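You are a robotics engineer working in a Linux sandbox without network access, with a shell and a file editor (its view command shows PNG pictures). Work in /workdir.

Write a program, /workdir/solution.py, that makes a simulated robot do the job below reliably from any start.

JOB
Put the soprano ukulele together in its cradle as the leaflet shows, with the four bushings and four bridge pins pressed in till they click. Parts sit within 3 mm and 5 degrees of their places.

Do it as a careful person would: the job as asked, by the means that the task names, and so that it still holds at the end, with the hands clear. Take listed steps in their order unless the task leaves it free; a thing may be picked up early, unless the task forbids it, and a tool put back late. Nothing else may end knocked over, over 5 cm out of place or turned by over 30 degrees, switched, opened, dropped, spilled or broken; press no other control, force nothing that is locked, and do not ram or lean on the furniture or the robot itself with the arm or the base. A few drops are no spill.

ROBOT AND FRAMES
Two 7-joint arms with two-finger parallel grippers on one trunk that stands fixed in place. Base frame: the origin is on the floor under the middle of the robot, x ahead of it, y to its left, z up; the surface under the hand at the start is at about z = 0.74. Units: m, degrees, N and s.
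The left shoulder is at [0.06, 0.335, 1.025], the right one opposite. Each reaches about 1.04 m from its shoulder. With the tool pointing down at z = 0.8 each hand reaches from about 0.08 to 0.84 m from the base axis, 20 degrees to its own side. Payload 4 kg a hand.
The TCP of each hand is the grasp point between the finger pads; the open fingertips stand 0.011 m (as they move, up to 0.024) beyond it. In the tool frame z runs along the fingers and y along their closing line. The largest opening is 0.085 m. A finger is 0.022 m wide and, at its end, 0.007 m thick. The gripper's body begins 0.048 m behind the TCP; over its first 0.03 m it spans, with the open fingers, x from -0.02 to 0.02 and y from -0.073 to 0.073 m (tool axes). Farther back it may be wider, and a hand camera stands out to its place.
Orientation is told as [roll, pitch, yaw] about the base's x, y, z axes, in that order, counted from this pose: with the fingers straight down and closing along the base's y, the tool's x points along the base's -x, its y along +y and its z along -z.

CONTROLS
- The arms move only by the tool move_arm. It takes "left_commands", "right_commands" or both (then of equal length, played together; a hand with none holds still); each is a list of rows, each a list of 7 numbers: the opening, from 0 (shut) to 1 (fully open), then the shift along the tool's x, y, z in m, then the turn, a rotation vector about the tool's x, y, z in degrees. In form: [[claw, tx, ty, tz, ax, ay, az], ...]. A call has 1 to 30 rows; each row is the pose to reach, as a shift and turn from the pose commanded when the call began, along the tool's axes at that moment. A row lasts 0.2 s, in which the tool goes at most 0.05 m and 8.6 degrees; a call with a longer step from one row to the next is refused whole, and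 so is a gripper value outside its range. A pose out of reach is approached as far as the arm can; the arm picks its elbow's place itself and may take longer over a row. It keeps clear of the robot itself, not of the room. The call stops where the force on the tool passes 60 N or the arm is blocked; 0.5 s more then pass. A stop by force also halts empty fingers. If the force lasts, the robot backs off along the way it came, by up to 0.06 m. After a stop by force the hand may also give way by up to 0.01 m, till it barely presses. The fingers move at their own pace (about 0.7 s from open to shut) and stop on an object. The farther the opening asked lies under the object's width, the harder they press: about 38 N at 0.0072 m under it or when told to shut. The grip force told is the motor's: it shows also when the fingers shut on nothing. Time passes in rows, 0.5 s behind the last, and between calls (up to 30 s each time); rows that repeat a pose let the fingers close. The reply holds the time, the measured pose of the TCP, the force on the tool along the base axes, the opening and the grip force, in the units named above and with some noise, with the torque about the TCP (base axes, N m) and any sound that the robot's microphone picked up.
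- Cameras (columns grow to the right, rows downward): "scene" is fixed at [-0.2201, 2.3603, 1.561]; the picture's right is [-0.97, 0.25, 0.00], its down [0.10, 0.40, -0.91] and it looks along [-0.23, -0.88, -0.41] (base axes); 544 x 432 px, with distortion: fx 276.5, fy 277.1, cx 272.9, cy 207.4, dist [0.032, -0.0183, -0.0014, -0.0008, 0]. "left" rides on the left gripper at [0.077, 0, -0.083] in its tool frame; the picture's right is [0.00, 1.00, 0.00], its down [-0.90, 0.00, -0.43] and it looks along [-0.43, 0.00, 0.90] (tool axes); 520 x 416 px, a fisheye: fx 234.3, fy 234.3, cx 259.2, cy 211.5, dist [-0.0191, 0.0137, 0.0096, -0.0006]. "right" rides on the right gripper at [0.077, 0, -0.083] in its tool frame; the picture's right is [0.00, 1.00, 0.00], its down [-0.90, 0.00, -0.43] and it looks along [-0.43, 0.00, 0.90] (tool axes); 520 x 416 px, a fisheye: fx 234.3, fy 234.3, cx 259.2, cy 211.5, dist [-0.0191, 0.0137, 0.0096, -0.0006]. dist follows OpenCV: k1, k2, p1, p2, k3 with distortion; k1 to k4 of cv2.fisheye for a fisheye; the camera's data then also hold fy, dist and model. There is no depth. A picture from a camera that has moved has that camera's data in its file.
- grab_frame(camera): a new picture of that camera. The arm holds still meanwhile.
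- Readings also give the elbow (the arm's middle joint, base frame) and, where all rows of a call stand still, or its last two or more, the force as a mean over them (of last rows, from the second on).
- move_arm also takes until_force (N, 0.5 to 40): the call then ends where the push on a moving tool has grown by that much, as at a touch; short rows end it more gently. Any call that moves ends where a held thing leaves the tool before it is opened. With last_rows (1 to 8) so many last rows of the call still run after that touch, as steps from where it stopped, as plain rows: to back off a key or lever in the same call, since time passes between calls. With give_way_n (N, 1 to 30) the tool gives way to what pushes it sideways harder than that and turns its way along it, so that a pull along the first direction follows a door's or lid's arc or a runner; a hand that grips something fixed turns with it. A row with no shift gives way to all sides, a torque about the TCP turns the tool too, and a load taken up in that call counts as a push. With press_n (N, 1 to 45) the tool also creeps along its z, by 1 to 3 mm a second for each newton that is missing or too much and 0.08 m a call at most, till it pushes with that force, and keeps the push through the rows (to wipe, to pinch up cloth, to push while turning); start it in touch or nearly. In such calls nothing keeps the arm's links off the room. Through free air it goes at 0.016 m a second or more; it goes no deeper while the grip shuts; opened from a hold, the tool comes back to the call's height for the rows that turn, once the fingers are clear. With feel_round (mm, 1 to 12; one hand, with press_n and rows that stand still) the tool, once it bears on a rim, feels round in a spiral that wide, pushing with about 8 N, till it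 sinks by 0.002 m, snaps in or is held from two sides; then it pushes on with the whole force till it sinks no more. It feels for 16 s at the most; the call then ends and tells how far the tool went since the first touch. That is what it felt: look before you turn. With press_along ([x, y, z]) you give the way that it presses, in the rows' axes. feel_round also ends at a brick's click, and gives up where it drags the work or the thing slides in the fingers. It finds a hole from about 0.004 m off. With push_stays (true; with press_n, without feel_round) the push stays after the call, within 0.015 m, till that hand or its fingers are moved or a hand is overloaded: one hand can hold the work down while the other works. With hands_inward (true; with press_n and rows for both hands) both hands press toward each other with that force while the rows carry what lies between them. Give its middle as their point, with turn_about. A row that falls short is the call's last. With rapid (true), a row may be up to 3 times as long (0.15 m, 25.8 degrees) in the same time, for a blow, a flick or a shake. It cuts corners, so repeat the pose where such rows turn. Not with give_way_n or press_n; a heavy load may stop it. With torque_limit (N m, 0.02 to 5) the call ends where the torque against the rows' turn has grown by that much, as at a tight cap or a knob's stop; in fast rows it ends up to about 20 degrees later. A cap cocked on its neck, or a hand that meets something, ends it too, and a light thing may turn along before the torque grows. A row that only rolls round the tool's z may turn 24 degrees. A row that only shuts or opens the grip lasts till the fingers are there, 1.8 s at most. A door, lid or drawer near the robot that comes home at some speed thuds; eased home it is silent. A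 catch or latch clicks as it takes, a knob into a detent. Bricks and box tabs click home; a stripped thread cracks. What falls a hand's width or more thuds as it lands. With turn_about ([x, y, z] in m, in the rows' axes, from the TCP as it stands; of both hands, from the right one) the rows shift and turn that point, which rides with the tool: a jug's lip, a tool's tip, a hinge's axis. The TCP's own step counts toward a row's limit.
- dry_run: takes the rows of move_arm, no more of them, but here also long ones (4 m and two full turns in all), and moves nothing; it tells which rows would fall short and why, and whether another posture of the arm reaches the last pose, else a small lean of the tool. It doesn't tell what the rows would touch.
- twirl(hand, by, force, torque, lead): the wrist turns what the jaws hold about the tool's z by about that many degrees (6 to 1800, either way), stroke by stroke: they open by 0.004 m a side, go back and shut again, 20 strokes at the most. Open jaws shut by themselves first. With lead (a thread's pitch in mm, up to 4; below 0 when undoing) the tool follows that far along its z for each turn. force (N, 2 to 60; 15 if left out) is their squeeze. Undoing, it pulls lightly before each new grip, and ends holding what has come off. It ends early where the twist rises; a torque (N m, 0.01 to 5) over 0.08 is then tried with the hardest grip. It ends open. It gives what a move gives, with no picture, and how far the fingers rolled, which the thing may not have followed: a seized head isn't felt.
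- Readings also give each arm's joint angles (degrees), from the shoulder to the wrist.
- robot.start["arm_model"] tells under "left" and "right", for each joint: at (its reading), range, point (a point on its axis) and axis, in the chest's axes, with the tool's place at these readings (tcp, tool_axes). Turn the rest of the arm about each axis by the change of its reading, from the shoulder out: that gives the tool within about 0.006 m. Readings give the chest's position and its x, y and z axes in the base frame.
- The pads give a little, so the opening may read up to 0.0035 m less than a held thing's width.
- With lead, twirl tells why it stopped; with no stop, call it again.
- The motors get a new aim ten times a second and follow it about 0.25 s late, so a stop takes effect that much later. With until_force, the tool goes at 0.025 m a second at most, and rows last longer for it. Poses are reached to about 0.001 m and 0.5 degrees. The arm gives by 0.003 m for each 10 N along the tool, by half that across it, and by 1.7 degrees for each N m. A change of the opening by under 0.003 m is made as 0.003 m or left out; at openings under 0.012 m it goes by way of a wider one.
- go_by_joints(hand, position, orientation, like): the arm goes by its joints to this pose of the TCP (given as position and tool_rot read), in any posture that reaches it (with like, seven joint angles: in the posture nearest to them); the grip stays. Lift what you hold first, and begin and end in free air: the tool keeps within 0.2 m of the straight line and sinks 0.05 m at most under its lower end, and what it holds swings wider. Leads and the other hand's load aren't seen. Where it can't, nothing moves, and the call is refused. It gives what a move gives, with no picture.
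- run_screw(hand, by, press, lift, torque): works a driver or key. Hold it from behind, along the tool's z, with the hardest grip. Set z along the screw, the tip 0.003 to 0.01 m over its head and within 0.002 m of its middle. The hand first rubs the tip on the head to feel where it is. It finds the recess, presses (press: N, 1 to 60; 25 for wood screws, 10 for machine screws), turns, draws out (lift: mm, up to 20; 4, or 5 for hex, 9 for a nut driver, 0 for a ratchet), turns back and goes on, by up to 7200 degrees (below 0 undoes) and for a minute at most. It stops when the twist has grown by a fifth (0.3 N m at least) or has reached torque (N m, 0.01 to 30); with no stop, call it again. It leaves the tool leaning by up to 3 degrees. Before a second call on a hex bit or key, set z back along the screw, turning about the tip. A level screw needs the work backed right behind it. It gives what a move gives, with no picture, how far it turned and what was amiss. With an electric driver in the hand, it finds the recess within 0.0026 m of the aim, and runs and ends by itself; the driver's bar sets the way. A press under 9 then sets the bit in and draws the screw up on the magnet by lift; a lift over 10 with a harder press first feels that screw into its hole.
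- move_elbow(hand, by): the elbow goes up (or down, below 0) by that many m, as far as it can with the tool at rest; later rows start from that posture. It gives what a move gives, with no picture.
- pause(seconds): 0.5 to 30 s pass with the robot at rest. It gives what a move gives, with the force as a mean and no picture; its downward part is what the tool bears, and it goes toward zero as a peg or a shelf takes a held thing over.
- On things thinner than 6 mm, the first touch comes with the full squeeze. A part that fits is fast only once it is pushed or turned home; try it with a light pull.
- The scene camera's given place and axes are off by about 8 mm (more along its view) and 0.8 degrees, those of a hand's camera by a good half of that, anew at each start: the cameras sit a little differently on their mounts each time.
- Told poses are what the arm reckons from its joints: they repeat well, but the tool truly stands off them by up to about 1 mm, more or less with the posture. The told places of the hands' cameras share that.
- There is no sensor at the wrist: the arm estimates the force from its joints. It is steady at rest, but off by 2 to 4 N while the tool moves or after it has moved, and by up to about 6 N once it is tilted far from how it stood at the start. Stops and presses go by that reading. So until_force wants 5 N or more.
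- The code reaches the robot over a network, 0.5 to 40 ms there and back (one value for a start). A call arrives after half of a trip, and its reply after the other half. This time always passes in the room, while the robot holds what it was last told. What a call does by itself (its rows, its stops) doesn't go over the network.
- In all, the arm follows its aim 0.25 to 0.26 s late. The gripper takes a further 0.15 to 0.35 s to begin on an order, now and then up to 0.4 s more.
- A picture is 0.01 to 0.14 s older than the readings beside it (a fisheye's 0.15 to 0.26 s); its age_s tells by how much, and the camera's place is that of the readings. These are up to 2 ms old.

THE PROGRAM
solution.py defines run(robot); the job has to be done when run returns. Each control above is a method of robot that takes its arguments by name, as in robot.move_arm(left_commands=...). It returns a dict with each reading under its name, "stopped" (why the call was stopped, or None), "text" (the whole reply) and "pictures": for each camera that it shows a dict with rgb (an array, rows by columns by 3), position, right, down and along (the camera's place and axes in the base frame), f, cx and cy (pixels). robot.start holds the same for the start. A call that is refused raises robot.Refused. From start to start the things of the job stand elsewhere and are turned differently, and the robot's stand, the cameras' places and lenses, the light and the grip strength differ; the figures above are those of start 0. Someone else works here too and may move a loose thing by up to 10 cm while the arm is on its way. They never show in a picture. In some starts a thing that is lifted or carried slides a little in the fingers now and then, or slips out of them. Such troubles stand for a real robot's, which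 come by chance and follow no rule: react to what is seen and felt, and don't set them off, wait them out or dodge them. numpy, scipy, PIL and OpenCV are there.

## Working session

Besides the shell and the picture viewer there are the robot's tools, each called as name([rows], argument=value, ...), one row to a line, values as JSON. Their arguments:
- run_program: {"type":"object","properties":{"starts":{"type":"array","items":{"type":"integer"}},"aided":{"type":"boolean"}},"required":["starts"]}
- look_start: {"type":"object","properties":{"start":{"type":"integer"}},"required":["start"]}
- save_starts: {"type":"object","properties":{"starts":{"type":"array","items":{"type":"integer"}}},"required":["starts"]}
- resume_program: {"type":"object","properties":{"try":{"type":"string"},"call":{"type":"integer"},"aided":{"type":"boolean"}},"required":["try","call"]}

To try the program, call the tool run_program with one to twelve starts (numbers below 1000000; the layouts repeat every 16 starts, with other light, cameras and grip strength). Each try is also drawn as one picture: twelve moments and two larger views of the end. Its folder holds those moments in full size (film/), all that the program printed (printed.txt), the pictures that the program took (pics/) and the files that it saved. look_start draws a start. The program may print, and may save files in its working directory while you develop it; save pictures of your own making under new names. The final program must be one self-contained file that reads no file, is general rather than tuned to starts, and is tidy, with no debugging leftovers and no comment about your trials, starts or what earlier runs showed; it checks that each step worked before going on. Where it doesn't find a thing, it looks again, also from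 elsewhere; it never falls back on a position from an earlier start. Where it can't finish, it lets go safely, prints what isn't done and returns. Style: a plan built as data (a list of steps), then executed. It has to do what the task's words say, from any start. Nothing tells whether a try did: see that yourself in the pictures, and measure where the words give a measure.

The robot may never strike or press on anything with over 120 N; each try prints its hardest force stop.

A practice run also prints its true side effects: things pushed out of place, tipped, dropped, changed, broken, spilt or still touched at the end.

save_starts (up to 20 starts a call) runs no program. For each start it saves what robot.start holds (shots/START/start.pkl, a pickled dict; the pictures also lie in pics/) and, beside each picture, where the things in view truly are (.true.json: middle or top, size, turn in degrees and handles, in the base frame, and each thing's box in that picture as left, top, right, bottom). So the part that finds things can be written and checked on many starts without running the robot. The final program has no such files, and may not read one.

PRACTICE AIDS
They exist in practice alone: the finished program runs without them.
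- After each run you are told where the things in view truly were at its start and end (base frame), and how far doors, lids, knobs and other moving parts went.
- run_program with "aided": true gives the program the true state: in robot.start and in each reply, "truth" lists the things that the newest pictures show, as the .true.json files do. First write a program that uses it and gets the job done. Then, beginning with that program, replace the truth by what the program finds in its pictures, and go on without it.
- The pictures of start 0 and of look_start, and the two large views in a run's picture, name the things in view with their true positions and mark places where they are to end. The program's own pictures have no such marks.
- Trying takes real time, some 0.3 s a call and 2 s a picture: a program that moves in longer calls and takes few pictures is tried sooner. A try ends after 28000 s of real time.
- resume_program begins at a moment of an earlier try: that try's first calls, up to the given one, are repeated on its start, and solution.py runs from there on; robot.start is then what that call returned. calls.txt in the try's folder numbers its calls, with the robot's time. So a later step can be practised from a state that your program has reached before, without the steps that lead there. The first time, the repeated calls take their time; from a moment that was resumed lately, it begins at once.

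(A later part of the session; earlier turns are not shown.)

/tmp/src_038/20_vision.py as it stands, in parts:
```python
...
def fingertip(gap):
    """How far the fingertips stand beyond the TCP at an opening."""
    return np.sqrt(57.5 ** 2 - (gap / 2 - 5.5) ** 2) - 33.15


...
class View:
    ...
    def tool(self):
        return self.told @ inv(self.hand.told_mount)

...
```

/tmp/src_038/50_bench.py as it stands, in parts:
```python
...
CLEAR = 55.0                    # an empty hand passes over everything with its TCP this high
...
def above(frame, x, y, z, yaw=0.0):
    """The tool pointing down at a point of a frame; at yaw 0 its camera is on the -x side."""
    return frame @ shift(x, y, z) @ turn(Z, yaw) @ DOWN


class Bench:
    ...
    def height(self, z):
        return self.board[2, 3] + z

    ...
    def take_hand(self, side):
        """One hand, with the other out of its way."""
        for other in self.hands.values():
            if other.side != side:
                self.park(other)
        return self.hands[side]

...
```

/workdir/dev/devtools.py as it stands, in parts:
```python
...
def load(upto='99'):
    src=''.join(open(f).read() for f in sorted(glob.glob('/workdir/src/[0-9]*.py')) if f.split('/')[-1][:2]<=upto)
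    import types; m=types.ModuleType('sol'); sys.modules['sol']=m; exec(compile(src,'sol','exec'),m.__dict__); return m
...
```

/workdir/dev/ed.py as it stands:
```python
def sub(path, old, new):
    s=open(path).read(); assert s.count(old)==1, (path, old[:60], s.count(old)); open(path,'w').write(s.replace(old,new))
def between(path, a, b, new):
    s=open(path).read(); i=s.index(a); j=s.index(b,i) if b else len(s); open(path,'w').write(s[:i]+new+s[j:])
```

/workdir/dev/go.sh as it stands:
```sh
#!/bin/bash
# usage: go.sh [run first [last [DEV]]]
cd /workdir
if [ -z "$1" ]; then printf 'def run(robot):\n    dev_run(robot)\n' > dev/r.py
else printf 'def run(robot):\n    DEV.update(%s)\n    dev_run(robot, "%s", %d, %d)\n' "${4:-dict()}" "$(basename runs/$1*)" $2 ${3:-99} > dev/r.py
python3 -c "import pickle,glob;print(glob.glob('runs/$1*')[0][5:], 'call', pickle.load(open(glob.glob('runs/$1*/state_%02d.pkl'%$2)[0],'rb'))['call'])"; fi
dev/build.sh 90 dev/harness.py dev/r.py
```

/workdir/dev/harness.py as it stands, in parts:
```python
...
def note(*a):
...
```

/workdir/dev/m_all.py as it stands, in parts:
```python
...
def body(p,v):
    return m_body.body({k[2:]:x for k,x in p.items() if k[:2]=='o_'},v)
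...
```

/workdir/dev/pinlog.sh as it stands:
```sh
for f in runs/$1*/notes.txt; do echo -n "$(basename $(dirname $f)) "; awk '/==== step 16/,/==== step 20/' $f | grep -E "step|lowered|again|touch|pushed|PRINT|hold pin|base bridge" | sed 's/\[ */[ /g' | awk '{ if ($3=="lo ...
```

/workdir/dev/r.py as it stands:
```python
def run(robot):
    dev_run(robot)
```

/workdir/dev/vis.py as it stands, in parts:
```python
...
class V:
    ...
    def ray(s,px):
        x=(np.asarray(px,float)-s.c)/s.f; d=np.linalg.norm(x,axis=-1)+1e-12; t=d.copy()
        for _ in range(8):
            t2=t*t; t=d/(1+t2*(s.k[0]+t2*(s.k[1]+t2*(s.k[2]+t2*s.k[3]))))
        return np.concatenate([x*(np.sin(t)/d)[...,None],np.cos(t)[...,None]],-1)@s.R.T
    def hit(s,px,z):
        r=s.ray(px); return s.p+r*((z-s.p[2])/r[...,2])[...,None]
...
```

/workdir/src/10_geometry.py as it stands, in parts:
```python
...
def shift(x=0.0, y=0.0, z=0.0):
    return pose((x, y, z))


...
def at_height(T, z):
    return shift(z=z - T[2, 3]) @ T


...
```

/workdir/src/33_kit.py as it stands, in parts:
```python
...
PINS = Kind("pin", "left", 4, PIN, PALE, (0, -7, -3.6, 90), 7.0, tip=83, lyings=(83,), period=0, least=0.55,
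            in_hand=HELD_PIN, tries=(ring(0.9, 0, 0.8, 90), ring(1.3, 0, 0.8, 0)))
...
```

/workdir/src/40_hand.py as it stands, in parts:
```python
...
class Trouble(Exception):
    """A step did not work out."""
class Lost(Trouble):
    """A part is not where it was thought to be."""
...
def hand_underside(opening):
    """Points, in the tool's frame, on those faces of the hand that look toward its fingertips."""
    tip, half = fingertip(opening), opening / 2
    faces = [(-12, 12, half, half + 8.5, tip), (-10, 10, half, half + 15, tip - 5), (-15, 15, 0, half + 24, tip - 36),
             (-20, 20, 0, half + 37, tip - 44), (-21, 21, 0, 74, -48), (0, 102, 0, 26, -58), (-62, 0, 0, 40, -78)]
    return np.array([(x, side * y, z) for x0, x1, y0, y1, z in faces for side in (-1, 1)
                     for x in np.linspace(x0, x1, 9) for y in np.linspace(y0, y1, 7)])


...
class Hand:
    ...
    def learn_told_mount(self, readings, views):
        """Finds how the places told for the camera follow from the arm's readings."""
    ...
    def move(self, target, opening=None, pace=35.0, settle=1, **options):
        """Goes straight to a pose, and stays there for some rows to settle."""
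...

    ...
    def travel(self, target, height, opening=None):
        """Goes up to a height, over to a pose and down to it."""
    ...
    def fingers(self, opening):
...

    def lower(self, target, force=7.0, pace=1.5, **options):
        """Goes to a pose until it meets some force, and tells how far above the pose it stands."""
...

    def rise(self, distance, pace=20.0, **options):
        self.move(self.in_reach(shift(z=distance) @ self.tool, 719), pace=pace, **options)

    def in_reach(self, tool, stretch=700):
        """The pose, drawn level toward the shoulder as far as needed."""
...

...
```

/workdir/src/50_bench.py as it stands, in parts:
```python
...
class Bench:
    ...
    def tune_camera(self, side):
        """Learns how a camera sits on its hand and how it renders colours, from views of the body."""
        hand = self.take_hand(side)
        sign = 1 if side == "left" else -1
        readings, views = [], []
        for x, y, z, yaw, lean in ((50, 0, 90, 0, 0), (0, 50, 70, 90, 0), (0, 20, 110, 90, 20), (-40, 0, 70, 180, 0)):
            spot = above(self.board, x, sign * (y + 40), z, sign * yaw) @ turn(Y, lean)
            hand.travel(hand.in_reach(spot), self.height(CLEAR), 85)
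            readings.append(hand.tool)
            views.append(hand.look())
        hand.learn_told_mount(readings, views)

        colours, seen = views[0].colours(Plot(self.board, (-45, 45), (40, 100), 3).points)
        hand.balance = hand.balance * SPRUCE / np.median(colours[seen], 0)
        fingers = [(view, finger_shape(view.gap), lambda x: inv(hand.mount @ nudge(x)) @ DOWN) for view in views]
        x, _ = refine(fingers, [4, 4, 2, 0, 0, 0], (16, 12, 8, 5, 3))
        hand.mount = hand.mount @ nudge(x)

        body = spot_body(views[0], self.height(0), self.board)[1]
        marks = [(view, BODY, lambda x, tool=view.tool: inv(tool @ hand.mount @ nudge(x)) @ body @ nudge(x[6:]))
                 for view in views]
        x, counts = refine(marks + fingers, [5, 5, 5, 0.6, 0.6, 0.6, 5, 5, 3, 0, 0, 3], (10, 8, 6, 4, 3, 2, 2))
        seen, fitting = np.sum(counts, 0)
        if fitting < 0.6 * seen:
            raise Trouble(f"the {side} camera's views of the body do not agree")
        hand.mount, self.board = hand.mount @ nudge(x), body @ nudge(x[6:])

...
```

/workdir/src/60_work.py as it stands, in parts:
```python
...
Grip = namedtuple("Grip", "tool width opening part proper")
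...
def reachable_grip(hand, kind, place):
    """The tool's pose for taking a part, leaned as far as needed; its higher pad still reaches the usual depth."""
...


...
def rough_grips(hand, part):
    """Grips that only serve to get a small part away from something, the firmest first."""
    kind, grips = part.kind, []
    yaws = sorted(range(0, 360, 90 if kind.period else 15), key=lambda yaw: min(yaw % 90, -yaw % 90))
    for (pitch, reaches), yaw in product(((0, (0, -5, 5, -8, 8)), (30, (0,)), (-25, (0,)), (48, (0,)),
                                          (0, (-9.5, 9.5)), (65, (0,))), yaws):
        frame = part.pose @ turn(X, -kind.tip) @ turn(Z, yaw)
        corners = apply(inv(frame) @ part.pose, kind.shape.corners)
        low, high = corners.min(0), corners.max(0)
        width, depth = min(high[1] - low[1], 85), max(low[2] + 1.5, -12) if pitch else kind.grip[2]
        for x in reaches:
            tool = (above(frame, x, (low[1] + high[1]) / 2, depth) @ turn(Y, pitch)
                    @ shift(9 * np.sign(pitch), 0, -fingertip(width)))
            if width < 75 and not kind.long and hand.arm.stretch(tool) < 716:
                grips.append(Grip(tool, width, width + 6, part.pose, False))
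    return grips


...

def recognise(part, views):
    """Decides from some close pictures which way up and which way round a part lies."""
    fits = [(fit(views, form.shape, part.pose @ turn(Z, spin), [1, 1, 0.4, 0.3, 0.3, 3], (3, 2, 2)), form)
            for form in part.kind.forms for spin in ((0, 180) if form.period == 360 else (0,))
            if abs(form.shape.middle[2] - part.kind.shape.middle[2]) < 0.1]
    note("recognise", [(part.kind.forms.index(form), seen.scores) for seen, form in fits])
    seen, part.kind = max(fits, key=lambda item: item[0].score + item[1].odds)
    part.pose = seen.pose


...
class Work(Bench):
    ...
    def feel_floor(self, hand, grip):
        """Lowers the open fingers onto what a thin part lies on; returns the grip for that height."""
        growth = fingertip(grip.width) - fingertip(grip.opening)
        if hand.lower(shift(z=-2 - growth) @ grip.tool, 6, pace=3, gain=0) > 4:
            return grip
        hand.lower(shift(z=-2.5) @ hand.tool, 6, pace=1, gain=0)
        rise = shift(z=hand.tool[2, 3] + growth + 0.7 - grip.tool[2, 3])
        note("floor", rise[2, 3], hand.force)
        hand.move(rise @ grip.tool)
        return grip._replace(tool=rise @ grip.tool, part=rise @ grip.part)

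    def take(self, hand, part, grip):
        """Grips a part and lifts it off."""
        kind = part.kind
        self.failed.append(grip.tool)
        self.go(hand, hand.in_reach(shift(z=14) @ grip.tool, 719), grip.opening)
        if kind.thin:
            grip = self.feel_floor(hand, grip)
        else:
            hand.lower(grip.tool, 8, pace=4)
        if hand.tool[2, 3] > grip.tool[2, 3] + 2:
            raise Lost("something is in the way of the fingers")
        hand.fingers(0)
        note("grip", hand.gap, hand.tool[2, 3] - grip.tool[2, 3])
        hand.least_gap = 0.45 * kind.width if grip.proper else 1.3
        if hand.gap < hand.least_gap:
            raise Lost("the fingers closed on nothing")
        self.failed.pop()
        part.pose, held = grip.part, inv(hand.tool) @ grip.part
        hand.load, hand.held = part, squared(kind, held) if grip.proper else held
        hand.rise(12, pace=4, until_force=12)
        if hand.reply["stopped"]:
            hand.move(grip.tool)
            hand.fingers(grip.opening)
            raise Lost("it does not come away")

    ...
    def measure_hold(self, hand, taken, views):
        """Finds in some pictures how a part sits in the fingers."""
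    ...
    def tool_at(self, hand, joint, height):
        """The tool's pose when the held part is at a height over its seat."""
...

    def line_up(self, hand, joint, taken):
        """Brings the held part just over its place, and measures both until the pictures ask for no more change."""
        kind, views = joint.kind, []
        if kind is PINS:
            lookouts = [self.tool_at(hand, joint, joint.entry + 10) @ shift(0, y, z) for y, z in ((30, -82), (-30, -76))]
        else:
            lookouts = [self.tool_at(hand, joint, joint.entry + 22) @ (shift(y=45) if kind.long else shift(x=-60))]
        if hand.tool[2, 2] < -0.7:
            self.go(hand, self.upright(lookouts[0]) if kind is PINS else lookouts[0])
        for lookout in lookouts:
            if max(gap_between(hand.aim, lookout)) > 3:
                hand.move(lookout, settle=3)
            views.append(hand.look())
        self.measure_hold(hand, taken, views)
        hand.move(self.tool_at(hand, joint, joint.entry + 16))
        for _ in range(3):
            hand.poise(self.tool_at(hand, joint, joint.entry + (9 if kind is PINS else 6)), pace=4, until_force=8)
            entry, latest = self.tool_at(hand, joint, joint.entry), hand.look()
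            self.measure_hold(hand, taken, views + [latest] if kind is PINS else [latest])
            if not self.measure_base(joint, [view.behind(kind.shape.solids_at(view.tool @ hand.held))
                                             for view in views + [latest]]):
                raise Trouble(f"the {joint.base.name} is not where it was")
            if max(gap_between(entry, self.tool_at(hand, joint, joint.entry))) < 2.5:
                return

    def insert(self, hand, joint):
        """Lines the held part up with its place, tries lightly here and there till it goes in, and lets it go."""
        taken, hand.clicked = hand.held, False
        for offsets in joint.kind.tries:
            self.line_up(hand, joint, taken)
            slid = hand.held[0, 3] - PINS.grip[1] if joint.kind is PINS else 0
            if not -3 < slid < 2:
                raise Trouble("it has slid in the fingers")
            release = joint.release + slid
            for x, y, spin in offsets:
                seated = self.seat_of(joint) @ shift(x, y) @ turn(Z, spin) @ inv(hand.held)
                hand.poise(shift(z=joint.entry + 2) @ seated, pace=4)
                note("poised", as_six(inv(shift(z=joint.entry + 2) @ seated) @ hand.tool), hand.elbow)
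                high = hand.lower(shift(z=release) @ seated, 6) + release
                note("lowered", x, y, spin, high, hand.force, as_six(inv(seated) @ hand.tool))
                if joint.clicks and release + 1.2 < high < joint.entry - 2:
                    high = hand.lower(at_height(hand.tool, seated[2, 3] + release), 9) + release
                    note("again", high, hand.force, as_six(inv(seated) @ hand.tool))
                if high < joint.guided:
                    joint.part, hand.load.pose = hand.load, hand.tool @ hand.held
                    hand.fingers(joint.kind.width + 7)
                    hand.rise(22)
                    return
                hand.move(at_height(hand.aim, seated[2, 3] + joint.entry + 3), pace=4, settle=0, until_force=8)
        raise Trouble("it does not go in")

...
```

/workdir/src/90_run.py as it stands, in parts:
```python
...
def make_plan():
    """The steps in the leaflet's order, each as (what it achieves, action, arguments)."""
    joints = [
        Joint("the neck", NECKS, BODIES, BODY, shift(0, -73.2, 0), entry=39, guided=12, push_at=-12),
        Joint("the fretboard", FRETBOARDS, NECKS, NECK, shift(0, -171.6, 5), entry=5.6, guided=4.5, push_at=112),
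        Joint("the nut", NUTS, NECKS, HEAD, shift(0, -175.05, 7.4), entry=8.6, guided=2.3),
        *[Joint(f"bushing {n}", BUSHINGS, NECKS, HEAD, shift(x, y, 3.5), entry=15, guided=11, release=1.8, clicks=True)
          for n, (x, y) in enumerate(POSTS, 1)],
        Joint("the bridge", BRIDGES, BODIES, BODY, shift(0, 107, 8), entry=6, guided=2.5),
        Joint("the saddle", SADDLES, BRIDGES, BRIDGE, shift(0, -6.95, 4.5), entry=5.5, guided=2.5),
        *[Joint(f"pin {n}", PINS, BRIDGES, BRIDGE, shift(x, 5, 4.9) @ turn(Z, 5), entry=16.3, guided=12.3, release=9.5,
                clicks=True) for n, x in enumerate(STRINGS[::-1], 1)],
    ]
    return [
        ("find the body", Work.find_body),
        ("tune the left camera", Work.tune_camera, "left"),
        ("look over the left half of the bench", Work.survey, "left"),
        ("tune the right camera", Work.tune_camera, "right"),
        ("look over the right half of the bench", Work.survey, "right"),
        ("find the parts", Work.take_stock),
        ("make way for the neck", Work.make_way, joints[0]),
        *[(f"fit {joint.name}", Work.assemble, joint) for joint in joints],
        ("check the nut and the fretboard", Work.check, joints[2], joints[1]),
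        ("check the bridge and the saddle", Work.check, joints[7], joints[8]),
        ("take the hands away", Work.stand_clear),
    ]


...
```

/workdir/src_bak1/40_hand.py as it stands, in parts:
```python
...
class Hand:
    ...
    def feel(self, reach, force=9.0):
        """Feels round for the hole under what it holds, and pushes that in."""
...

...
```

```bash
cd /workdir && cat > dev/e.py <<'E'
import sys; sys.path.insert(0,'dev')
from ed import *
W='src/60_work.py'; H='src/40_hand.py'; B='src/50_bench.py'; K='src/33_kit.py'; R='src/90_run.py'
sub(H,'''    faces = [(-12, 12, half, half + 8.5, tip), (-10, 10, half, half + 15, tip - 5), (-15, 15, 0, half + 24, tip - 36),
             (-20, 20, 0, half + 37, tip - 44), (-21, 21, 0, 74, -48), (0, 102, 0, 26, -58), (-62, 0, 0, 40, -78)]
''','''    faces = [(-12, 12, half, half + 8.5, tip), (-10, 10, half, half + 15, tip - 5), (-12, 12, half, half + 21, tip - 14),
             (-13, 13, half, half + 25, tip - 24), (-15, 15, 0, half + 29, tip - 34), (-20, 20, 0, half + 37, tip - 44),
             (-21, 21, 0, 74, -48), (0, 102, 0, 26, -58), (-62, 0, 0, 40, -78)]
''')
sub(H,'''    def rise(self''','''    def feel(self, target):
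        """Sets the fingertips lightly on what lies a little above a pose, and tells how far above it they stand."""
        self.lower(target, 6, pace=3, gain=0)
        self.lower(shift(z=-2.5) @ self.tool, 6, pace=1, gain=0)
        return self.tool[2, 3] - target[2, 3]

    def rise(self''')
between(W,'        if hand.lower(shift(z=-2 - growth)','        note("floor"','''        rise = shift(z=hand.feel(shift(z=-2 - growth) @ grip.tool) - 1.3)
        if rise[2, 3] > 3.5:
            raise Lost("something is in the way of the fingers")
''')
sub(W,'''        else:
            hand.lower(grip.tool, 8, pace=4)
        if hand.tool[2, 3] > grip.tool[2, 3] + 2:
            raise''','''        elif hand.lower(grip.tool, 8, pace=4) > 2:
            raise''')
sub(B,'''        """Learns how a camera sits on its hand and how it renders colours, from views of the body."""
        hand = self.take_hand(side)
        sign = 1 if side == "left" else -1
''','''        """Learns how a camera sits on its hand and how it renders colours, from a touch and views of the body."""
        hand = self.take_hand(side)
        sign = 1 if side == "left" else -1
        on_top = above(self.board, 0, 60, fingertip(0), sign * 45)
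        hand.travel(shift(z=25) @ on_top, self.height(CLEAR), 0)
        top = self.height(hand.feel(shift(z=-15) @ on_top) - 15) - hand.offset[2]
        note("top", top, hand.force)
''')
sub(B,'''        hand.learn_told_mount(readings, views)
''','''        hand.learn_told_mount(readings, views)
        self.board = at_height(self.board, top + hand.offset[2])
''')
sub(B,'[5, 5, 5, 0.6, 0.6, 0.6, 5, 5, 3, 0, 0, 3]','[5, 5, 5, 0.6, 0.6, 0.6, 5, 5, 0, 0, 0, 3]')
sub(B,'''        if fitting < 0.6 * seen:''','''        note("tuned", fitting / seen, x, counts)
        if fitting < 0.6 * seen:''')
# long parts: rough grips near their ends
sub(W,'''    kind, grips = part.kind, []
    yaws =''','''    kind, grips = part.kind, []
    if kind.long:
        return [Grip(reachable_grip(hand, kind, part.pose @ shift(y=y)), kind.width, kind.width + play, part.pose, False)
                for y in (-60, 60, -75, 75, -90, 90) for play in (12, 8)]
    yaws =''')
sub(W,'if width < 75 and not kind.long and hand','if width < 75 and hand')
sub(W,'only serve to get a small part away','only serve to get a part away')
# pins
sub(W,'''        self.measure_hold(hand, taken, views)
        hand.move(''','''        self.measure_hold(hand, taken, views)
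        if kind is PINS and (not -3 < slid(hand) < 1.6 or self.tool_at(hand, joint, 0)[2, 2] > 0.1):
            raise Trouble("it has slid in the fingers")
        hand.move(''')
sub(W,'''            slid = hand.held[0, 3] - PINS.grip[1] if joint.kind is PINS else 0
            if not -3 < slid < 2:
                raise Trouble("it has slid in the fingers")
            release = joint.release + slid
''','''            release = joint.release + slid(hand)
''')
sub(W,'''                    joint.part, hand.load.pose = hand.load, hand.tool @ hand.held
''','''                    if joint.kind is PINS:      # the fingers have to open above its neighbour
                        hand.move(at_height(hand.tool, seated[2, 3] + release + 3.3), pace=4)
                        note("raised", hand.tool[2, 3] - seated[2, 3])
                    joint.part, hand.load.pose = hand.load, hand.tool @ hand.held
''')
sub(W,'''def recognise(''','''def slid(hand):
    """How much deeper than usual a held pin sits between the fingers."""
    return hand.held[0, 3] - PINS.grip[1] if hand.load.kind is PINS else 0


def recognise(''')
sub(R,'guided=12.3, release=9.5','guided=9.2, release=7')
E
python3 dev/e.py && sed -n '/def feel_floor/,/def glide/p' src/60_work.py | head -32
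```

```text
    def feel_floor(self, hand, grip):
        """Lowers the open fingers onto what a thin part lies on; returns the grip for that height."""
        growth = fingertip(grip.width) - fingertip(grip.opening)
        rise = shift(z=hand.feel(shift(z=-2 - growth) @ grip.tool) - 1.3)
        if rise[2, 3] > 3.5:
            raise Lost("something is in the way of the fingers")
        note("floor", rise[2, 3], hand.force)
        hand.move(rise @ grip.tool)
        return grip._replace(tool=rise @ grip.tool, part=rise @ grip.part)

    def take(self, hand, part, grip):
        """Grips a part and lifts it off."""
        kind = part.kind
        self.failed.append(grip.tool)
        self.go(hand, hand.in_reach(shift(z=14) @ grip.tool, 719), grip.opening)
        if kind.thin:
            grip = self.feel_floor(hand, grip)
        elif hand.lower(grip.tool, 8, pace=4) > 2:
            raise Lost("something is in the way of the fingers")
        hand.fingers(0)
        note("grip", hand.gap, hand.tool[2, 3] - grip.tool[2, 3])
        hand.least_gap = 0.45 * kind.width if grip.proper else 1.3
        if hand.gap < hand.least_gap:
            raise Lost("the fingers closed on nothing")
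        self.failed.pop()
        part.pose, held = grip.part, inv(hand.tool) @ grip.part
        hand.load, hand.held = part, squared(kind, held) if grip.proper else held
        hand.rise(12, pace=4, until_force=12)
        if hand.reply["stopped"]:
            hand.move(grip.tool)
            hand.fingers(grip.opening)
            raise Lost("it does not come away")
```

```bash
cd /workdir && cat > dev/e.py <<'E'
import sys; sys.path.insert(0,'dev')
from ed import *
H='src/40_hand.py'
sub(H,'''        self.lower(shift(z=-2.5) @ self.tool, 6, pace=1, gain=0)
        return''','''        for _ in range(8):
            if self.lower(shift(z=-3) @ self.tool, 6, pace=1, gain=0) > 1.7 or self.tool[2, 3] < target[2, 3] - 2:
                break
        return''')
E
python3 dev/e.py; dev/go.sh
```

```text
1997 solution.py
```

run_program(starts=[1,2,3,6,7,10], aided=true)

```text
start 1: the program ran to its end; ended at 1030 s after 717 calls; force stops 0; side effects: none; picture: runs/040_start1/film.png
truly, at the start (base frame, m): ukulele neck middle [0.778, -0.226, 0.779], turned -90.0 degrees; fretboard middle [0.785, 0.07, 0.765], turned -90.0 degrees; bone nut middle [0.775, -0.415, 0.766], turned -90.0 degrees; bridge middle [0.77, 0.25, 0.765], turned -90.0 degrees; bone saddle middle [0.61, 0.21, 0.766], turned -90.0 degrees; bridge pin middle [0.504, 0.289, 0.743], turned 54.0 degrees; bridge pin middle [0.51, 0.244, 0.743], turned 180.0 degrees; bridge pin middle [0.612, 0.285, 0.756], turned 142.0 degrees; tuner bushing middle [0.58, -0.38, 0.764], turned -90.0 degrees; tuner bushing middle [0.61, -0.425, 0.764], turned -90.0 degrees; tuner bushing middle [0.64, -0.38, 0.764], turned -90.0 degrees; soprano ukulele body middle [0.633, 0.055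, 0.784], turned -90.0 degrees; ukulele workboard middle [0.685, -0.08, 0.767], turned -90.0 degrees
truly, at the end (base frame, m): ukulele neck middle [0.635, -0.19, 0.794], turned -90.0 degrees; fretboard middle [0.634, -0.127, 0.81], turned -90.0 degrees; bone nut middle [0.635, -0.237, 0.81], turned -90.0 degrees; bridge middle [0.633, 0.118, 0.812], turned -89.0 degrees; bone saddle middle [0.633, 0.111, 0.816], turned -89.0 degrees; bridge pin middle [0.613, 0.123, 0.812], turned 81.0 degrees; bridge pin middle [0.626, 0.123, 0.812], turned 77.0 degrees; bridge pin middle [0.652, 0.124, 0.812], turned 86.0 degrees; bridge pin middle [0.639, 0.124, 0.812], turned 82.0 degrees; tuner bushing middle [0.651, -0.269, 0.808], turned -131.0 degrees; tuner bushing middle [0.619, -0.269, 0.808], turned -89.0 degrees; tuner bushing middle [0.651, -0.304, 0.808], turned -91.0 degrees; tuner bushing middle [0.619, -0.304, 0.808], turned -89.0 degrees; yellow plug middle [0.395, 0.563, 0.747], turned 119.0 degrees; yellow plug middle [0.435, 0.563, 0.747], turned 168.0 degrees; red plug middle [0.365, 0.563, 0.747], turned 171.0 degrees
The nut: it does not show in its place.

start 2: the program ran to its end; ended at 92 s after 57 calls; force stops 0; side effects: none; picture: runs/040_start2/film.png
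truly, at the start (base frame, m): ukulele neck middle [0.705, -0.191, 0.77], turned -1.0 degrees; fretboard middle [0.785, 0.121, 0.765], turned -90.0 degrees; bone nut middle [0.775, -0.365, 0.766], turned -90.0 degrees; bridge middle [0.77, 0.3, 0.765], turned -90.0 degrees; bone saddle middle [0.61, 0.26, 0.766], turned -90.0 degrees; bridge pin middle [0.512, 0.256, 0.743], turned -19.0 degrees; soprano ukulele body middle [0.633, 0.105, 0.784], turned -90.0 degrees
truly, at the end (base frame, m): ukulele neck middle [0.705, -0.191, 0.77], turned -1.0 degrees; fretboard middle [0.785, 0.121, 0.765], turned -90.0 degrees; bone nut middle [0.775, -0.365, 0.766], turned -90.0 degrees; bridge middle [0.77, 0.3, 0.765], turned -90.0 degrees; bone saddle middle [0.61, 0.26, 0.766], turned -90.0 degrees; bridge pin middle [0.512, 0.256, 0.743], turned -19.0 degrees; bridge pin middle [0.546, 0.241, 0.756], turned 123.0 degrees; bridge pin middle [0.561, 0.367, 0.743], turned 103.0 degrees; tuner bushing middle [0.58, -0.33, 0.764], turned -90.0 degrees; tuner bushing middle [0.61, -0.375, 0.764], turned -90.0 degrees; tuner bushing middle [0.64, -0.33, 0.764], turned -90.0 degrees; tuner bushing middle [0.67, -0.375, 0.764], turned -90.0 degrees; yellow plug middle [0.435, 0.613, 0.747], turned 168.0 degrees; blue plug middle [0.465, 0.613, 0.747], turned 31.0 degrees; blue plug middle [0.505, 0.613, 0.747], turned 170.0 degrees; green plug middle [0.535, 0.613, 0.747], turned 130.0 degrees
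Could not tune the right camera: the right hand did not get where it was sent.
Could not tune the right camera: the right hand did not get where it was sent.

start 3: the program ran to its end; ended at 1016 s after 666 calls; force stops 0; side effects: none; picture: runs/040_start3/film.png
truly, at the start (base frame, m): ukulele neck middle [0.728, -0.175, 0.779], turned -90.0 degrees; fretboard middle [0.735, 0.121, 0.765], turned -90.0 degrees; bone nut middle [0.725, -0.365, 0.766], turned -90.0 degrees; bridge middle [0.72, 0.3, 0.765], turned -90.0 degrees; bone saddle middle [0.56, 0.26, 0.766], turned -90.0 degrees; tuner bushing middle [0.53, -0.33, 0.764], turned -90.0 degrees; tuner bushing middle [0.56, -0.375, 0.764], turned -90.0 degrees; soprano ukulele body middle [0.583, 0.105, 0.784], turned -90.0 degrees
truly, at the end (base frame, m): ukulele neck middle [0.582, -0.141, 0.794], turned -90.0 degrees; fretboard middle [0.583, -0.079, 0.81], turned -90.0 degrees; bone nut middle [0.582, -0.188, 0.81], turned -90.0 degrees; bridge middle [0.583, 0.168, 0.812], turned -90.0 degrees; bone saddle middle [0.583, 0.161, 0.816], turned -90.0 degrees; bridge pin middle [0.563, 0.173, 0.812], turned -105.0 degrees; bridge pin middle [0.576, 0.173, 0.812], turned 114.0 degrees; bridge pin middle [0.589, 0.173, 0.813], turned 76.0 degrees; bridge pin middle [0.602, 0.173, 0.813], turned 107.0 degrees; tuner bushing middle [0.598, -0.221, 0.808], turned -90.0 degrees; tuner bushing middle [0.566, -0.22, 0.808], turned -90.0 degrees; tuner bushing middle [0.598, -0.256, 0.808], turned -90.0 degrees; tuner bushing middle [0.566, -0.255, 0.808], turned -90.0 degrees; blue plug middle [0.415, 0.613, 0.747], turned 31.0 degrees; yellow plug middle [0.385, 0.613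, 0.747], turned 168.0 degrees; blue plug middle [0.455, 0.613, 0.747], turned 170.0 degrees

start 6: the program ran to its end; ended at 901 s after 633 calls; force stops 0; side effects: none; picture: runs/040_start6/film.png
truly, at the start (base frame, m): ukulele neck middle [0.728, -0.225, 0.779], turned -90.0 degrees; fretboard middle [0.735, 0.071, 0.765], turned -90.0 degrees; bone nut middle [0.725, -0.415, 0.766], turned -90.0 degrees; bridge middle [0.72, 0.25, 0.765], turned -90.0 degrees; bone saddle middle [0.56, 0.21, 0.766], turned -90.0 degrees; bridge pin middle [0.463, 0.205, 0.743], turned 139.0 degrees; bridge pin middle [0.444, 0.234, 0.743], turned -148.0 degrees; tuner bushing middle [0.53, -0.38, 0.764], turned -90.0 degrees; tuner bushing middle [0.56, -0.425, 0.764], turned -90.0 degrees; tuner bushing middle [0.59, -0.38, 0.764], turned -90.0 degrees; tuner bushing middle [0.62, -0.425, 0.764], turned -90.0 degrees; soprano ukulele body middle [0.583, 0.055, 0.784], turned -90.0 degrees; ukulele workboard middle [0.635, -0.08, 0.767], turned -90.0 degrees
truly, at the end (base frame, m): ukulele neck middle [0.583, -0.191, 0.794], turned -90.0 degrees; fretboard middle [0.583, -0.129, 0.81], turned -90.0 degrees; bone nut middle [0.582, -0.237, 0.81], turned -91.0 degrees; bridge middle [0.582, 0.118, 0.812], turned -90.0 degrees; bone saddle middle [0.583, 0.111, 0.816], turned -89.0 degrees; bridge pin middle [0.576, 0.123, 0.812], turned 77.0 degrees; bridge pin middle [0.563, 0.123, 0.812], turned -150.0 degrees; bridge pin middle [0.589, 0.123, 0.812], turned 114.0 degrees; bridge pin middle [0.602, 0.123, 0.812], turned 78.0 degrees; tuner bushing middle [0.598, -0.27, 0.808], turned -91.0 degrees; tuner bushing middle [0.566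, -0.27, 0.808], turned -90.0 degrees; tuner bushing middle [0.598, -0.305, 0.808], turned -90.0 degrees; tuner bushing middle [0.566, -0.305, 0.808], turned -90.0 degrees; blue plug middle [0.415, 0.563, 0.747], turned 31.0 degrees; yellow plug middle [0.385, 0.563, 0.747], turned 168.0 degrees; blue plug middle [0.455, 0.563, 0.747], turned 170.0 degrees

start 7: the program ran to its end; ended at 96 s after 57 calls; force stops 0; side effects: none; picture: runs/040_start7/film.png
truly, at the start (base frame, m): ukulele neck middle [0.695, -0.096, 0.77], turned -173.0 degrees; fretboard middle [0.785, 0.17, 0.765], turned -90.0 degrees; bone nut middle [0.775, -0.315, 0.766], turned -90.0 degrees; bridge middle [0.77, 0.35, 0.765], turned -90.0 degrees; bone saddle middle [0.61, 0.31, 0.766], turned -90.0 degrees; bridge pin middle [0.492, 0.274, 0.743], turned 135.0 degrees; tuner bushing middle [0.58, -0.28, 0.764], turned -90.0 degrees; tuner bushing middle [0.61, -0.325, 0.764], turned -90.0 degrees; tuner bushing middle [0.64, -0.28, 0.764], turned -90.0 degrees; tuner bushing middle [0.67, -0.325, 0.764], turned -90.0 degrees; soprano ukulele body middle [0.633, 0.155, 0.784], turned -90.0 degrees; ukulele workboard middle [0.685, 0.02, 0.767], turned -90.0 degrees
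truly, at the end (base frame, m): ukulele neck middle [0.695, -0.096, 0.77], turned -173.0 degrees; fretboard middle [0.785, 0.17, 0.765], turned -90.0 degrees; bone nut middle [0.775, -0.315, 0.766], turned -90.0 degrees; bridge middle [0.77, 0.35, 0.765], turned -90.0 degrees; bone saddle middle [0.61, 0.31, 0.766], turned -90.0 degrees; bridge pin middle [0.613, 0.409, 0.743], turned 79.0 degrees; bridge pin middle [0.492, 0.274, 0.743], turned 135.0 degrees; bridge pin middle [0.612, 0.449, 0.743], turned 152.0 degrees; bridge pin middle [0.69, 0.392, 0.756], turned 116.0 degrees; tuner bushing middle [0.58, -0.28, 0.764], turned -90.0 degrees; tuner bushing middle [0.61, -0.325, 0.764], turned -90.0 degrees; tuner bushing middle [0.64, -0.28, 0.764], turned -90.0 degrees; tuner bushing middle [0.67, -0.325, 0.764], turned -90.0 degrees; blue plug middle [0.465, 0.663, 0.747], turned 31.0 degrees; blue plug middle [0.505, 0.663, 0.747], turned 170.0 degrees; green plug middle [0.535, 0.663, 0.747], turned 130.0 degrees
Could not tune the right camera: the right hand did not get where it was sent.
Could not tune the right camera: the right hand did not get where it was sent.

start 10: the program ran to its end; ended at 897 s after 612 calls; force stops 0; side effects: none; picture: runs/040_start10/film.png
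truly, at the start (base frame, m): ukulele neck middle [0.654, -0.119, 0.77], turned 6.0 degrees; fretboard middle [0.735, 0.121, 0.765], turned -90.0 degrees; bone nut middle [0.725, -0.365, 0.766], turned -90.0 degrees; bridge middle [0.72, 0.3, 0.765], turned -90.0 degrees; bone saddle middle [0.56, 0.26, 0.766], turned -90.0 degrees; bridge pin middle [0.455, 0.23, 0.743], turned -95.0 degrees; bridge pin middle [0.572, 0.336, 0.756], turned 164.0 degrees; tuner bushing middle [0.53, -0.33, 0.764], turned -90.0 degrees; tuner bushing middle [0.56, -0.375, 0.764], turned -90.0 degrees; soprano ukulele body middle [0.583, 0.105, 0.784], turned -90.0 degrees; ukulele workboard middle [0.635, -0.03, 0.767], turned -90.0 degrees
truly, at the end (base frame, m): ukulele neck middle [0.584, -0.141, 0.794], turned -90.0 degrees; fretboard middle [0.584, -0.079, 0.81], turned -90.0 degrees; bone nut middle [0.584, -0.187, 0.81], turned -90.0 degrees; bridge middle [0.582, 0.168, 0.812], turned -90.0 degrees; bone saddle middle [0.582, 0.161, 0.816], turned -90.0 degrees; bridge pin middle [0.589, 0.173, 0.812], turned 80.0 degrees; bridge pin middle [0.602, 0.173, 0.812], turned 107.0 degrees; bridge pin middle [0.576, 0.173, 0.812], turned 80.0 degrees; bridge pin middle [0.563, 0.173, 0.812], turned 84.0 degrees; tuner bushing middle [0.599, -0.22, 0.808], turned -90.0 degrees; tuner bushing middle [0.567, -0.22, 0.808], turned -89.0 degrees; tuner bushing middle [0.599, -0.255, 0.808], turned -90.0 degrees; tuner bushing middle [0.567, -0.255, 0.808], turned -90.0 degrees; blue plug middle [0.415, 0.613, 0.747], turned 31.0 degrees; yellow plug middle [0.385, 0.613, 0.747], turned 168.0 degrees; blue plug middle [0.455, 0.613, 0.747], turned 170.0 degrees
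```

```bash
cd /workdir && cat > dev/e.py <<'E'
import sys; sys.path.insert(0,'dev')
from ed import *
sub('src/50_bench.py','on_top = above(self.board, 0, 60, fingertip(0), sign * 45)','on_top = hand.in_reach(above(self.board, -30, sign * 40, fingertip(0), sign * 45), 712)')
E
python3 dev/e.py; bash dev/pinlog.sh 040; grep -h -E " top | tuned" runs/040*/notes.txt | cut -c1-150; for s in 1 3 6 10; do grep -E "floor|raised" runs/040_start$s/notes.txt | awk '{printf("%s%s ", substr($3,1,1), $4)} END {print ""}'; done; awk '/step 9/,/step 10/' runs/040_start1/notes.txt | cut -c1-170
```

```text
040_start1 | s0.9 L8.4 b0.1 T6.5 P26! | s0.1 L7.5 b-0.3 T6.2 P26! | s0.9 L8.7 b-0.4 T6.8 P26! | s0.9 L7.8 b-0.6 T6.4 P26 P33! | 
040_start10 | s0.8 L8.7 b-0.1 T6.8 P26! | s0.1 L7.3 b-0.0 T6.9 P26! | s1.0 L12.4 A9.1 b0.0 T5.5 P26! | s0.1 L7.8 b-0.5 T5.3 P26! | 
040_start2 
040_start3 | s-0.4 L7.2 b-0.3 T6.6 P26! | s0.1 L7.3 b0.1 T6.2 P26! | s0.1 L9.8 A8.0 b-0.8 T6.4 P26 P33! | s0.6 L8.1 b-0.6 T5.3 P26! | 
040_start6 | s0.6 L16.4 L7.8 b0.2 T6.9 P26! | s0.4 L8.0 b-0.2 T7.1 P26 P33! | s0.4 L16.1 L10.0 A6.5 b0.2 T6.0 P26! | s1.3 L16.9 L8.9 b0.5 T5.7 P26! | 
040_start7 
   6   16.7 top 807.41 [-2.   0.3  5.4]
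  19   32.8 tuned 0.99 [-0.   -0.44  0.07 -0.    0.08  0.23 -0.58  1.21  0.    0.    0.   -0.15] [(220, 220.0), (210, 210.0), (220, 219.21387951552555
  39   67.3 top 807.81 [-0.7 -1.3  4.2]
  52   83.5 tuned 0.99 [ 1.35  0.24 -0.5   0.27 -0.34  0.76  0.39 -1.66  0.    0.    0.    0.04] [(220, 219.6206316816747), (172, 172.0), (220, 218.53
   6   14.6 top 808.41 [-3.2  0.4  5.9]
  19   30.6 tuned 0.99 [-0.18  0.45  1.91  0.26  0.38  0.1   0.9   1.98  0.    0.    0.    1.5 ] [(220, 220.0), (213, 213.0), (220, 219.59361399671906
  39   63.7 top 807.71 [-0.5 -0.6  3.1]
  52   80.2 tuned 0.96 [-0.13 -1.11 -0.28 -0.35 -0.02 -0.38  0.26 -3.26  0.    0.    0.    1.67] [(220, 219.93299826645622), (172, 172.0), (220, 202.4
   6   14.7 top 807.81 [-1.8  0.   4.6]
  19   31.1 tuned 0.99 [-0.52 -0.87  2.76 -0.42  0.65  0.36  2.57  1.08  0.    0.    0.    1.55] [(220, 220.0), (210, 210.0), (220, 220.0), (220, 220.
   6   17.8 top 807.51 [-0.6  2.1  6.2]
  19   34.0 tuned 0.98 [ 0.29 -0.49  4.06 -0.52  0.51  0.24  3.29  5.33  0.    0.    0.    3.  ] [(220, 220.0), (198, 198.0), (220, 219.61295599789608
  39   67.3 top 807.41 [-0.2 -1.9  5.7]
  52   83.6 tuned 0.96 [ 0.06 -2.01 -1.16 -0.44  0.07 -0.43 -0.57 -3.77  0.    0.    0.    1.92] [(220, 220.0), (172, 172.0), (220, 219.68087528719232
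   6   13.9 top 807.71 [-0.4  0.8  6.9]
  19   30.2 tuned 0.99 [-0.83 -0.14 -0.28  0.01  0.19 -0.51  0.4  -0.46  0.    0.    0.    1.58] [(220, 220.0), (220, 220.0), (220, 219.36719604539607
  39   64.7 top 807.81 [-2.4 -2.5  8. ]
  52   80.7 tuned 0.99 [ 0.26 -0.4   0.12 -0.14 -0.04  0.18  1.15 -2.65  0.    0.    0.    1.37] [(220, 220.0), (172, 172.0), (220, 220.0), (220, 220.
   6   15.8 top 807.71 [-0.9  1.   6.2]
  19   32.1 tuned 0.91 [-0.45 -0.87 -0.4  -0.18  0.19  0.1   0.89  0.97  0.    0.    0.    1.37] [(220, 217.55909740045604), (198, 198.0), (220, 170.8
f0.14 f0.45 r10.73 f0.16 f0.67 r9.36 f0.63 f0.70 r11.15 f0.40 f0.68 r11.06 
f0.84 r9.24 f1.46 r10.15 f1.35 r11.06 f1.14 f1.14 r11.23 
f0.82 r9.75 f0.79 r9.59 f0.60 f0.88 r8.37 f0.63 f0.61 r11.71 
f1.89 r10.64 f1.64 r9.71 f1.68 f1.60 r10.94 f1.86 f2.01 r9.68 
 129  195.5 ==== step 9 fit the nut real 112
 135  208.8 examine nut [ 0.22 -0.02  0.07  0.    0.    0.67] [1.] #28
 138  211.9 examine nut [-0.03  0.05 -0.07  0.   -0.04 -0.25] [1.   0.95] #29
 141  216.2 grip 5.10 -0.40
 145  222.0 hold nut [-0.97 -0.    0.08  0.    0.11  0.  ] [0.18] #30
 150  226.5 hold nut [-0.14 -0.   -0.04 -0.   -0.04  0.  ] [1.] #31
 150  226.5 base neck [-0.17  0.04 -0.01  0.03 -0.01  0.07] [0.96 0.63] #31
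 154  230.5 poised [-0.04  0.5  -0.02 -0.13  0.07  0.  ] 1318.10
 155  232.5 lowered 0 -0.20 0 3.02 [-2.5  0.4 -0.2] [ 0.14 -0.9  -3.02  0.27 -0.03  0.  ]
 160  237.5 poised [ 0.34 -0.35  0.29 -0.13  0.07  0.  ] 1318.00
 161  239.9 lowered 0 0.25 0 2.42 [ 0.7 -1.5 -0.5] [ 0.22 -0.55 -2.42 -0.13  0.17  0.  ]
 166  245.0 poised [ 0.04 -0.21  0.38 -0.14 -0.33  0.4 ] 1316.80
 167  247.5 lowered 0 -0.20 0.90 2.22 [-4.2 -1.9  5.5] [-0.08 -0.51 -2.23 -0.02  0.17 -0.2 ]
 175  254.6 base neck [-0.14  0.61 -0.01  0.03 -0.03  0.06] [0.63 0.84] #33
 175  254.6 inspect nut [ 0.02 -0.25  0.74  0.04  0.34  0.18] [0.17 1.  ] #33
 175  254.6 PRINT The nut: it does not show in its place.
 175  254.6 TROUBLE [ -59.5  -247.67   51.69 -179.73    0.17    0.08]
 183  266.9 SEARCH ['nut [  -0. -247.    4.] yaw -180 sure 0.48'] truth {(1, -248, 2): (0, 0)} #35 real 5
 186  275.2 examine nut [-0.72 -0.34 -0.04 -0.    0.01 -0.18] [1.] #36
 189  278.0 examine nut [-0.11 -0.13 -0.09 -0.    0.03 -0.17] [1.   0.85] #37
 189  278.0 recognise [(0, array([1.  , 0.82]))]
 189  278.0 BELIEF nut [   1. -247.    3.] yaw 180 sure 0.48 truth ((1, -248, 2), (0, 0)) #37
 192  282.4 grip 5.10 0.52
 196  286.6 hold nut [ 0.39  0.    0.03 -0.    0.02  0.  ] [0.39] #38
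 202  292.0 hold nut [ 0.27 -0.    0.1  -0.    0.14 -0.  ] [0.98] #39
 202  292.0 base neck [-0.09 -0.6  -0.19  0.08 -0.02 -0.02] [0.93 0.62] #39
 206  296.2 poised [ 0.44 -0.2  -0.29 -0.08  0.1  -0.06] 1311.90
 207  298.4 lowered 0 -0.20 0 5.49 [-0.9  0.8  1. ] [ 0.15  0.49 -5.49  0.42 -0.3  -0.06]
 212  303.1 poised [ 0.54 -0.25  0.31 -0.08 -0.3  -0.06] 1310.00
 213  305.2 lowered 0 0.25 0 5.39 [-1.   0.9  2. ] [-0.56  0.34 -5.39 -0.08 -0.3  -0.06]
 218  310.0 poised [-0.45 -0.51  0.31 -0.18  0.3  -0.16] 1312.90
 219  312.1 lowered 0 -0.20 0.90 5.19 [0.3 0.2 1.6] [-0.05 -0.71 -5.19 -0.18  0.2  -0.16]
 224  316.9 poised [ 0.35  0.05 -0.09 -0.08  0.3  -0.06] 1313.00
 225  319.0 lowered 0 -0.65 0 5.39 [-2.1 -1.6  1.2] [ 0.54 -0.26 -5.39 -0.08 -0.2  -0.06]
 230  323.8 poised [-0.17  0.94 -0.69  0.12  0.    0.04] 1313.00
 231  325.5 lowered 0 0.25 0.90 5.19 [-0.3  0.2  1. ] [ 0.33  0.74 -5.19  0.12  0.    0.04]
 236  330.2 poised [-0.66  0.   -0.88 -0.08  0.   -0.06] 1312.90
 237  332.9 lowered 0 0.70 0 1.69 [-1.3  1.7  1.4] [ 0.34 -0.5  -1.68 -0.08  0.1  -0.06]
 244  339.4 base neck [ 0.12  0.19  0.01  0.07 -0.02  0.05] [0.71 0.9 ] #41
 244  339.4 inspect nut [-0.46 -0.01  0.71 -0.02 -0.99  0.06] [1. 1.] #41
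 244  339.4 misfit 0.36 0.71 0.99
 244  339.4 ==== step 10 fit bushing 1 real 187
```

```bash
cd /workdir; ls; ls src dev; wc -l src/*; cat dev/go.sh; cat dev/build.sh
```

```text
__pycache__
dev
pics
runs
shots
solution.py
src
src_bak1
start0
v
dev:
base0.py
base1.py
build.sh
cal3.pkl
cal3b.pkl
crop.py
d3.py
devtools.py
e.py
e1.py
e10.py
e11.py
e12.py
e13.py
e14.py
e2.py
e3.py
e4.py
e5.py
e6.py
e7.py
e8.py
e9.py
ed.py
edge.py
geo3.pkl
go.sh
harness.py
kin.py
m_all.py
m_body.py
mont.py
pecks.py
pinlog.sh
pinmap.py
pins.pkl
pins.py
pinview.py
r.py
show.py
sift_cal.py
t.py
t2.py
t_dbg.py
t_lean.py
t_ortho.py
t_roll.py
t_room.py
t_search.py
t_tint.py
track.py
vis.py
weak.py

src:
10_geometry.py
20_vision.py
30_shapes.py
33_kit.py
35_search.py
40_hand.py
50_bench.py
60_work.py
90_run.py
   85 src/10_geometry.py
  307 src/20_vision.py
  129 src/30_shapes.py
  193 src/33_kit.py
  170 src/35_search.py
  244 src/40_hand.py
  150 src/50_bench.py
  525 src/60_work.py
   54 src/90_run.py
 1857 total
#!/bin/bash
# usage: go.sh [run first [last [DEV]]]
cd /workdir
if [ -z "$1" ]; then printf 'def run(robot):\n    dev_run(robot)\n' > dev/r.py
else printf 'def run(robot):\n    DEV.update(%s)\n    dev_run(robot, "%s", %d, %d)\n' "${4:-dict()}" "$(basename runs/$1*)" $2 ${3:-99} > dev/r.py
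python3 -c "import pickle,glob;print(glob.glob('runs/$1*')[0][5:], 'call', pickle.load(open(glob.glob('runs/$1*/state_%02d.pkl'%$2)[0],'rb'))['call'])"; fi
dev/build.sh 90 dev/harness.py dev/r.py
#!/bin/bash
# usage: build.sh upto extra...
cd /workdir; up=$1; shift
files=$(ls src/[0-9]*.py | awk -v u=$up '{n=substr($0,5,2); if (n<=u) print}')
cat $files "$@" > solution.py; python3 -m py_compile solution.py && wc -l solution.py
```

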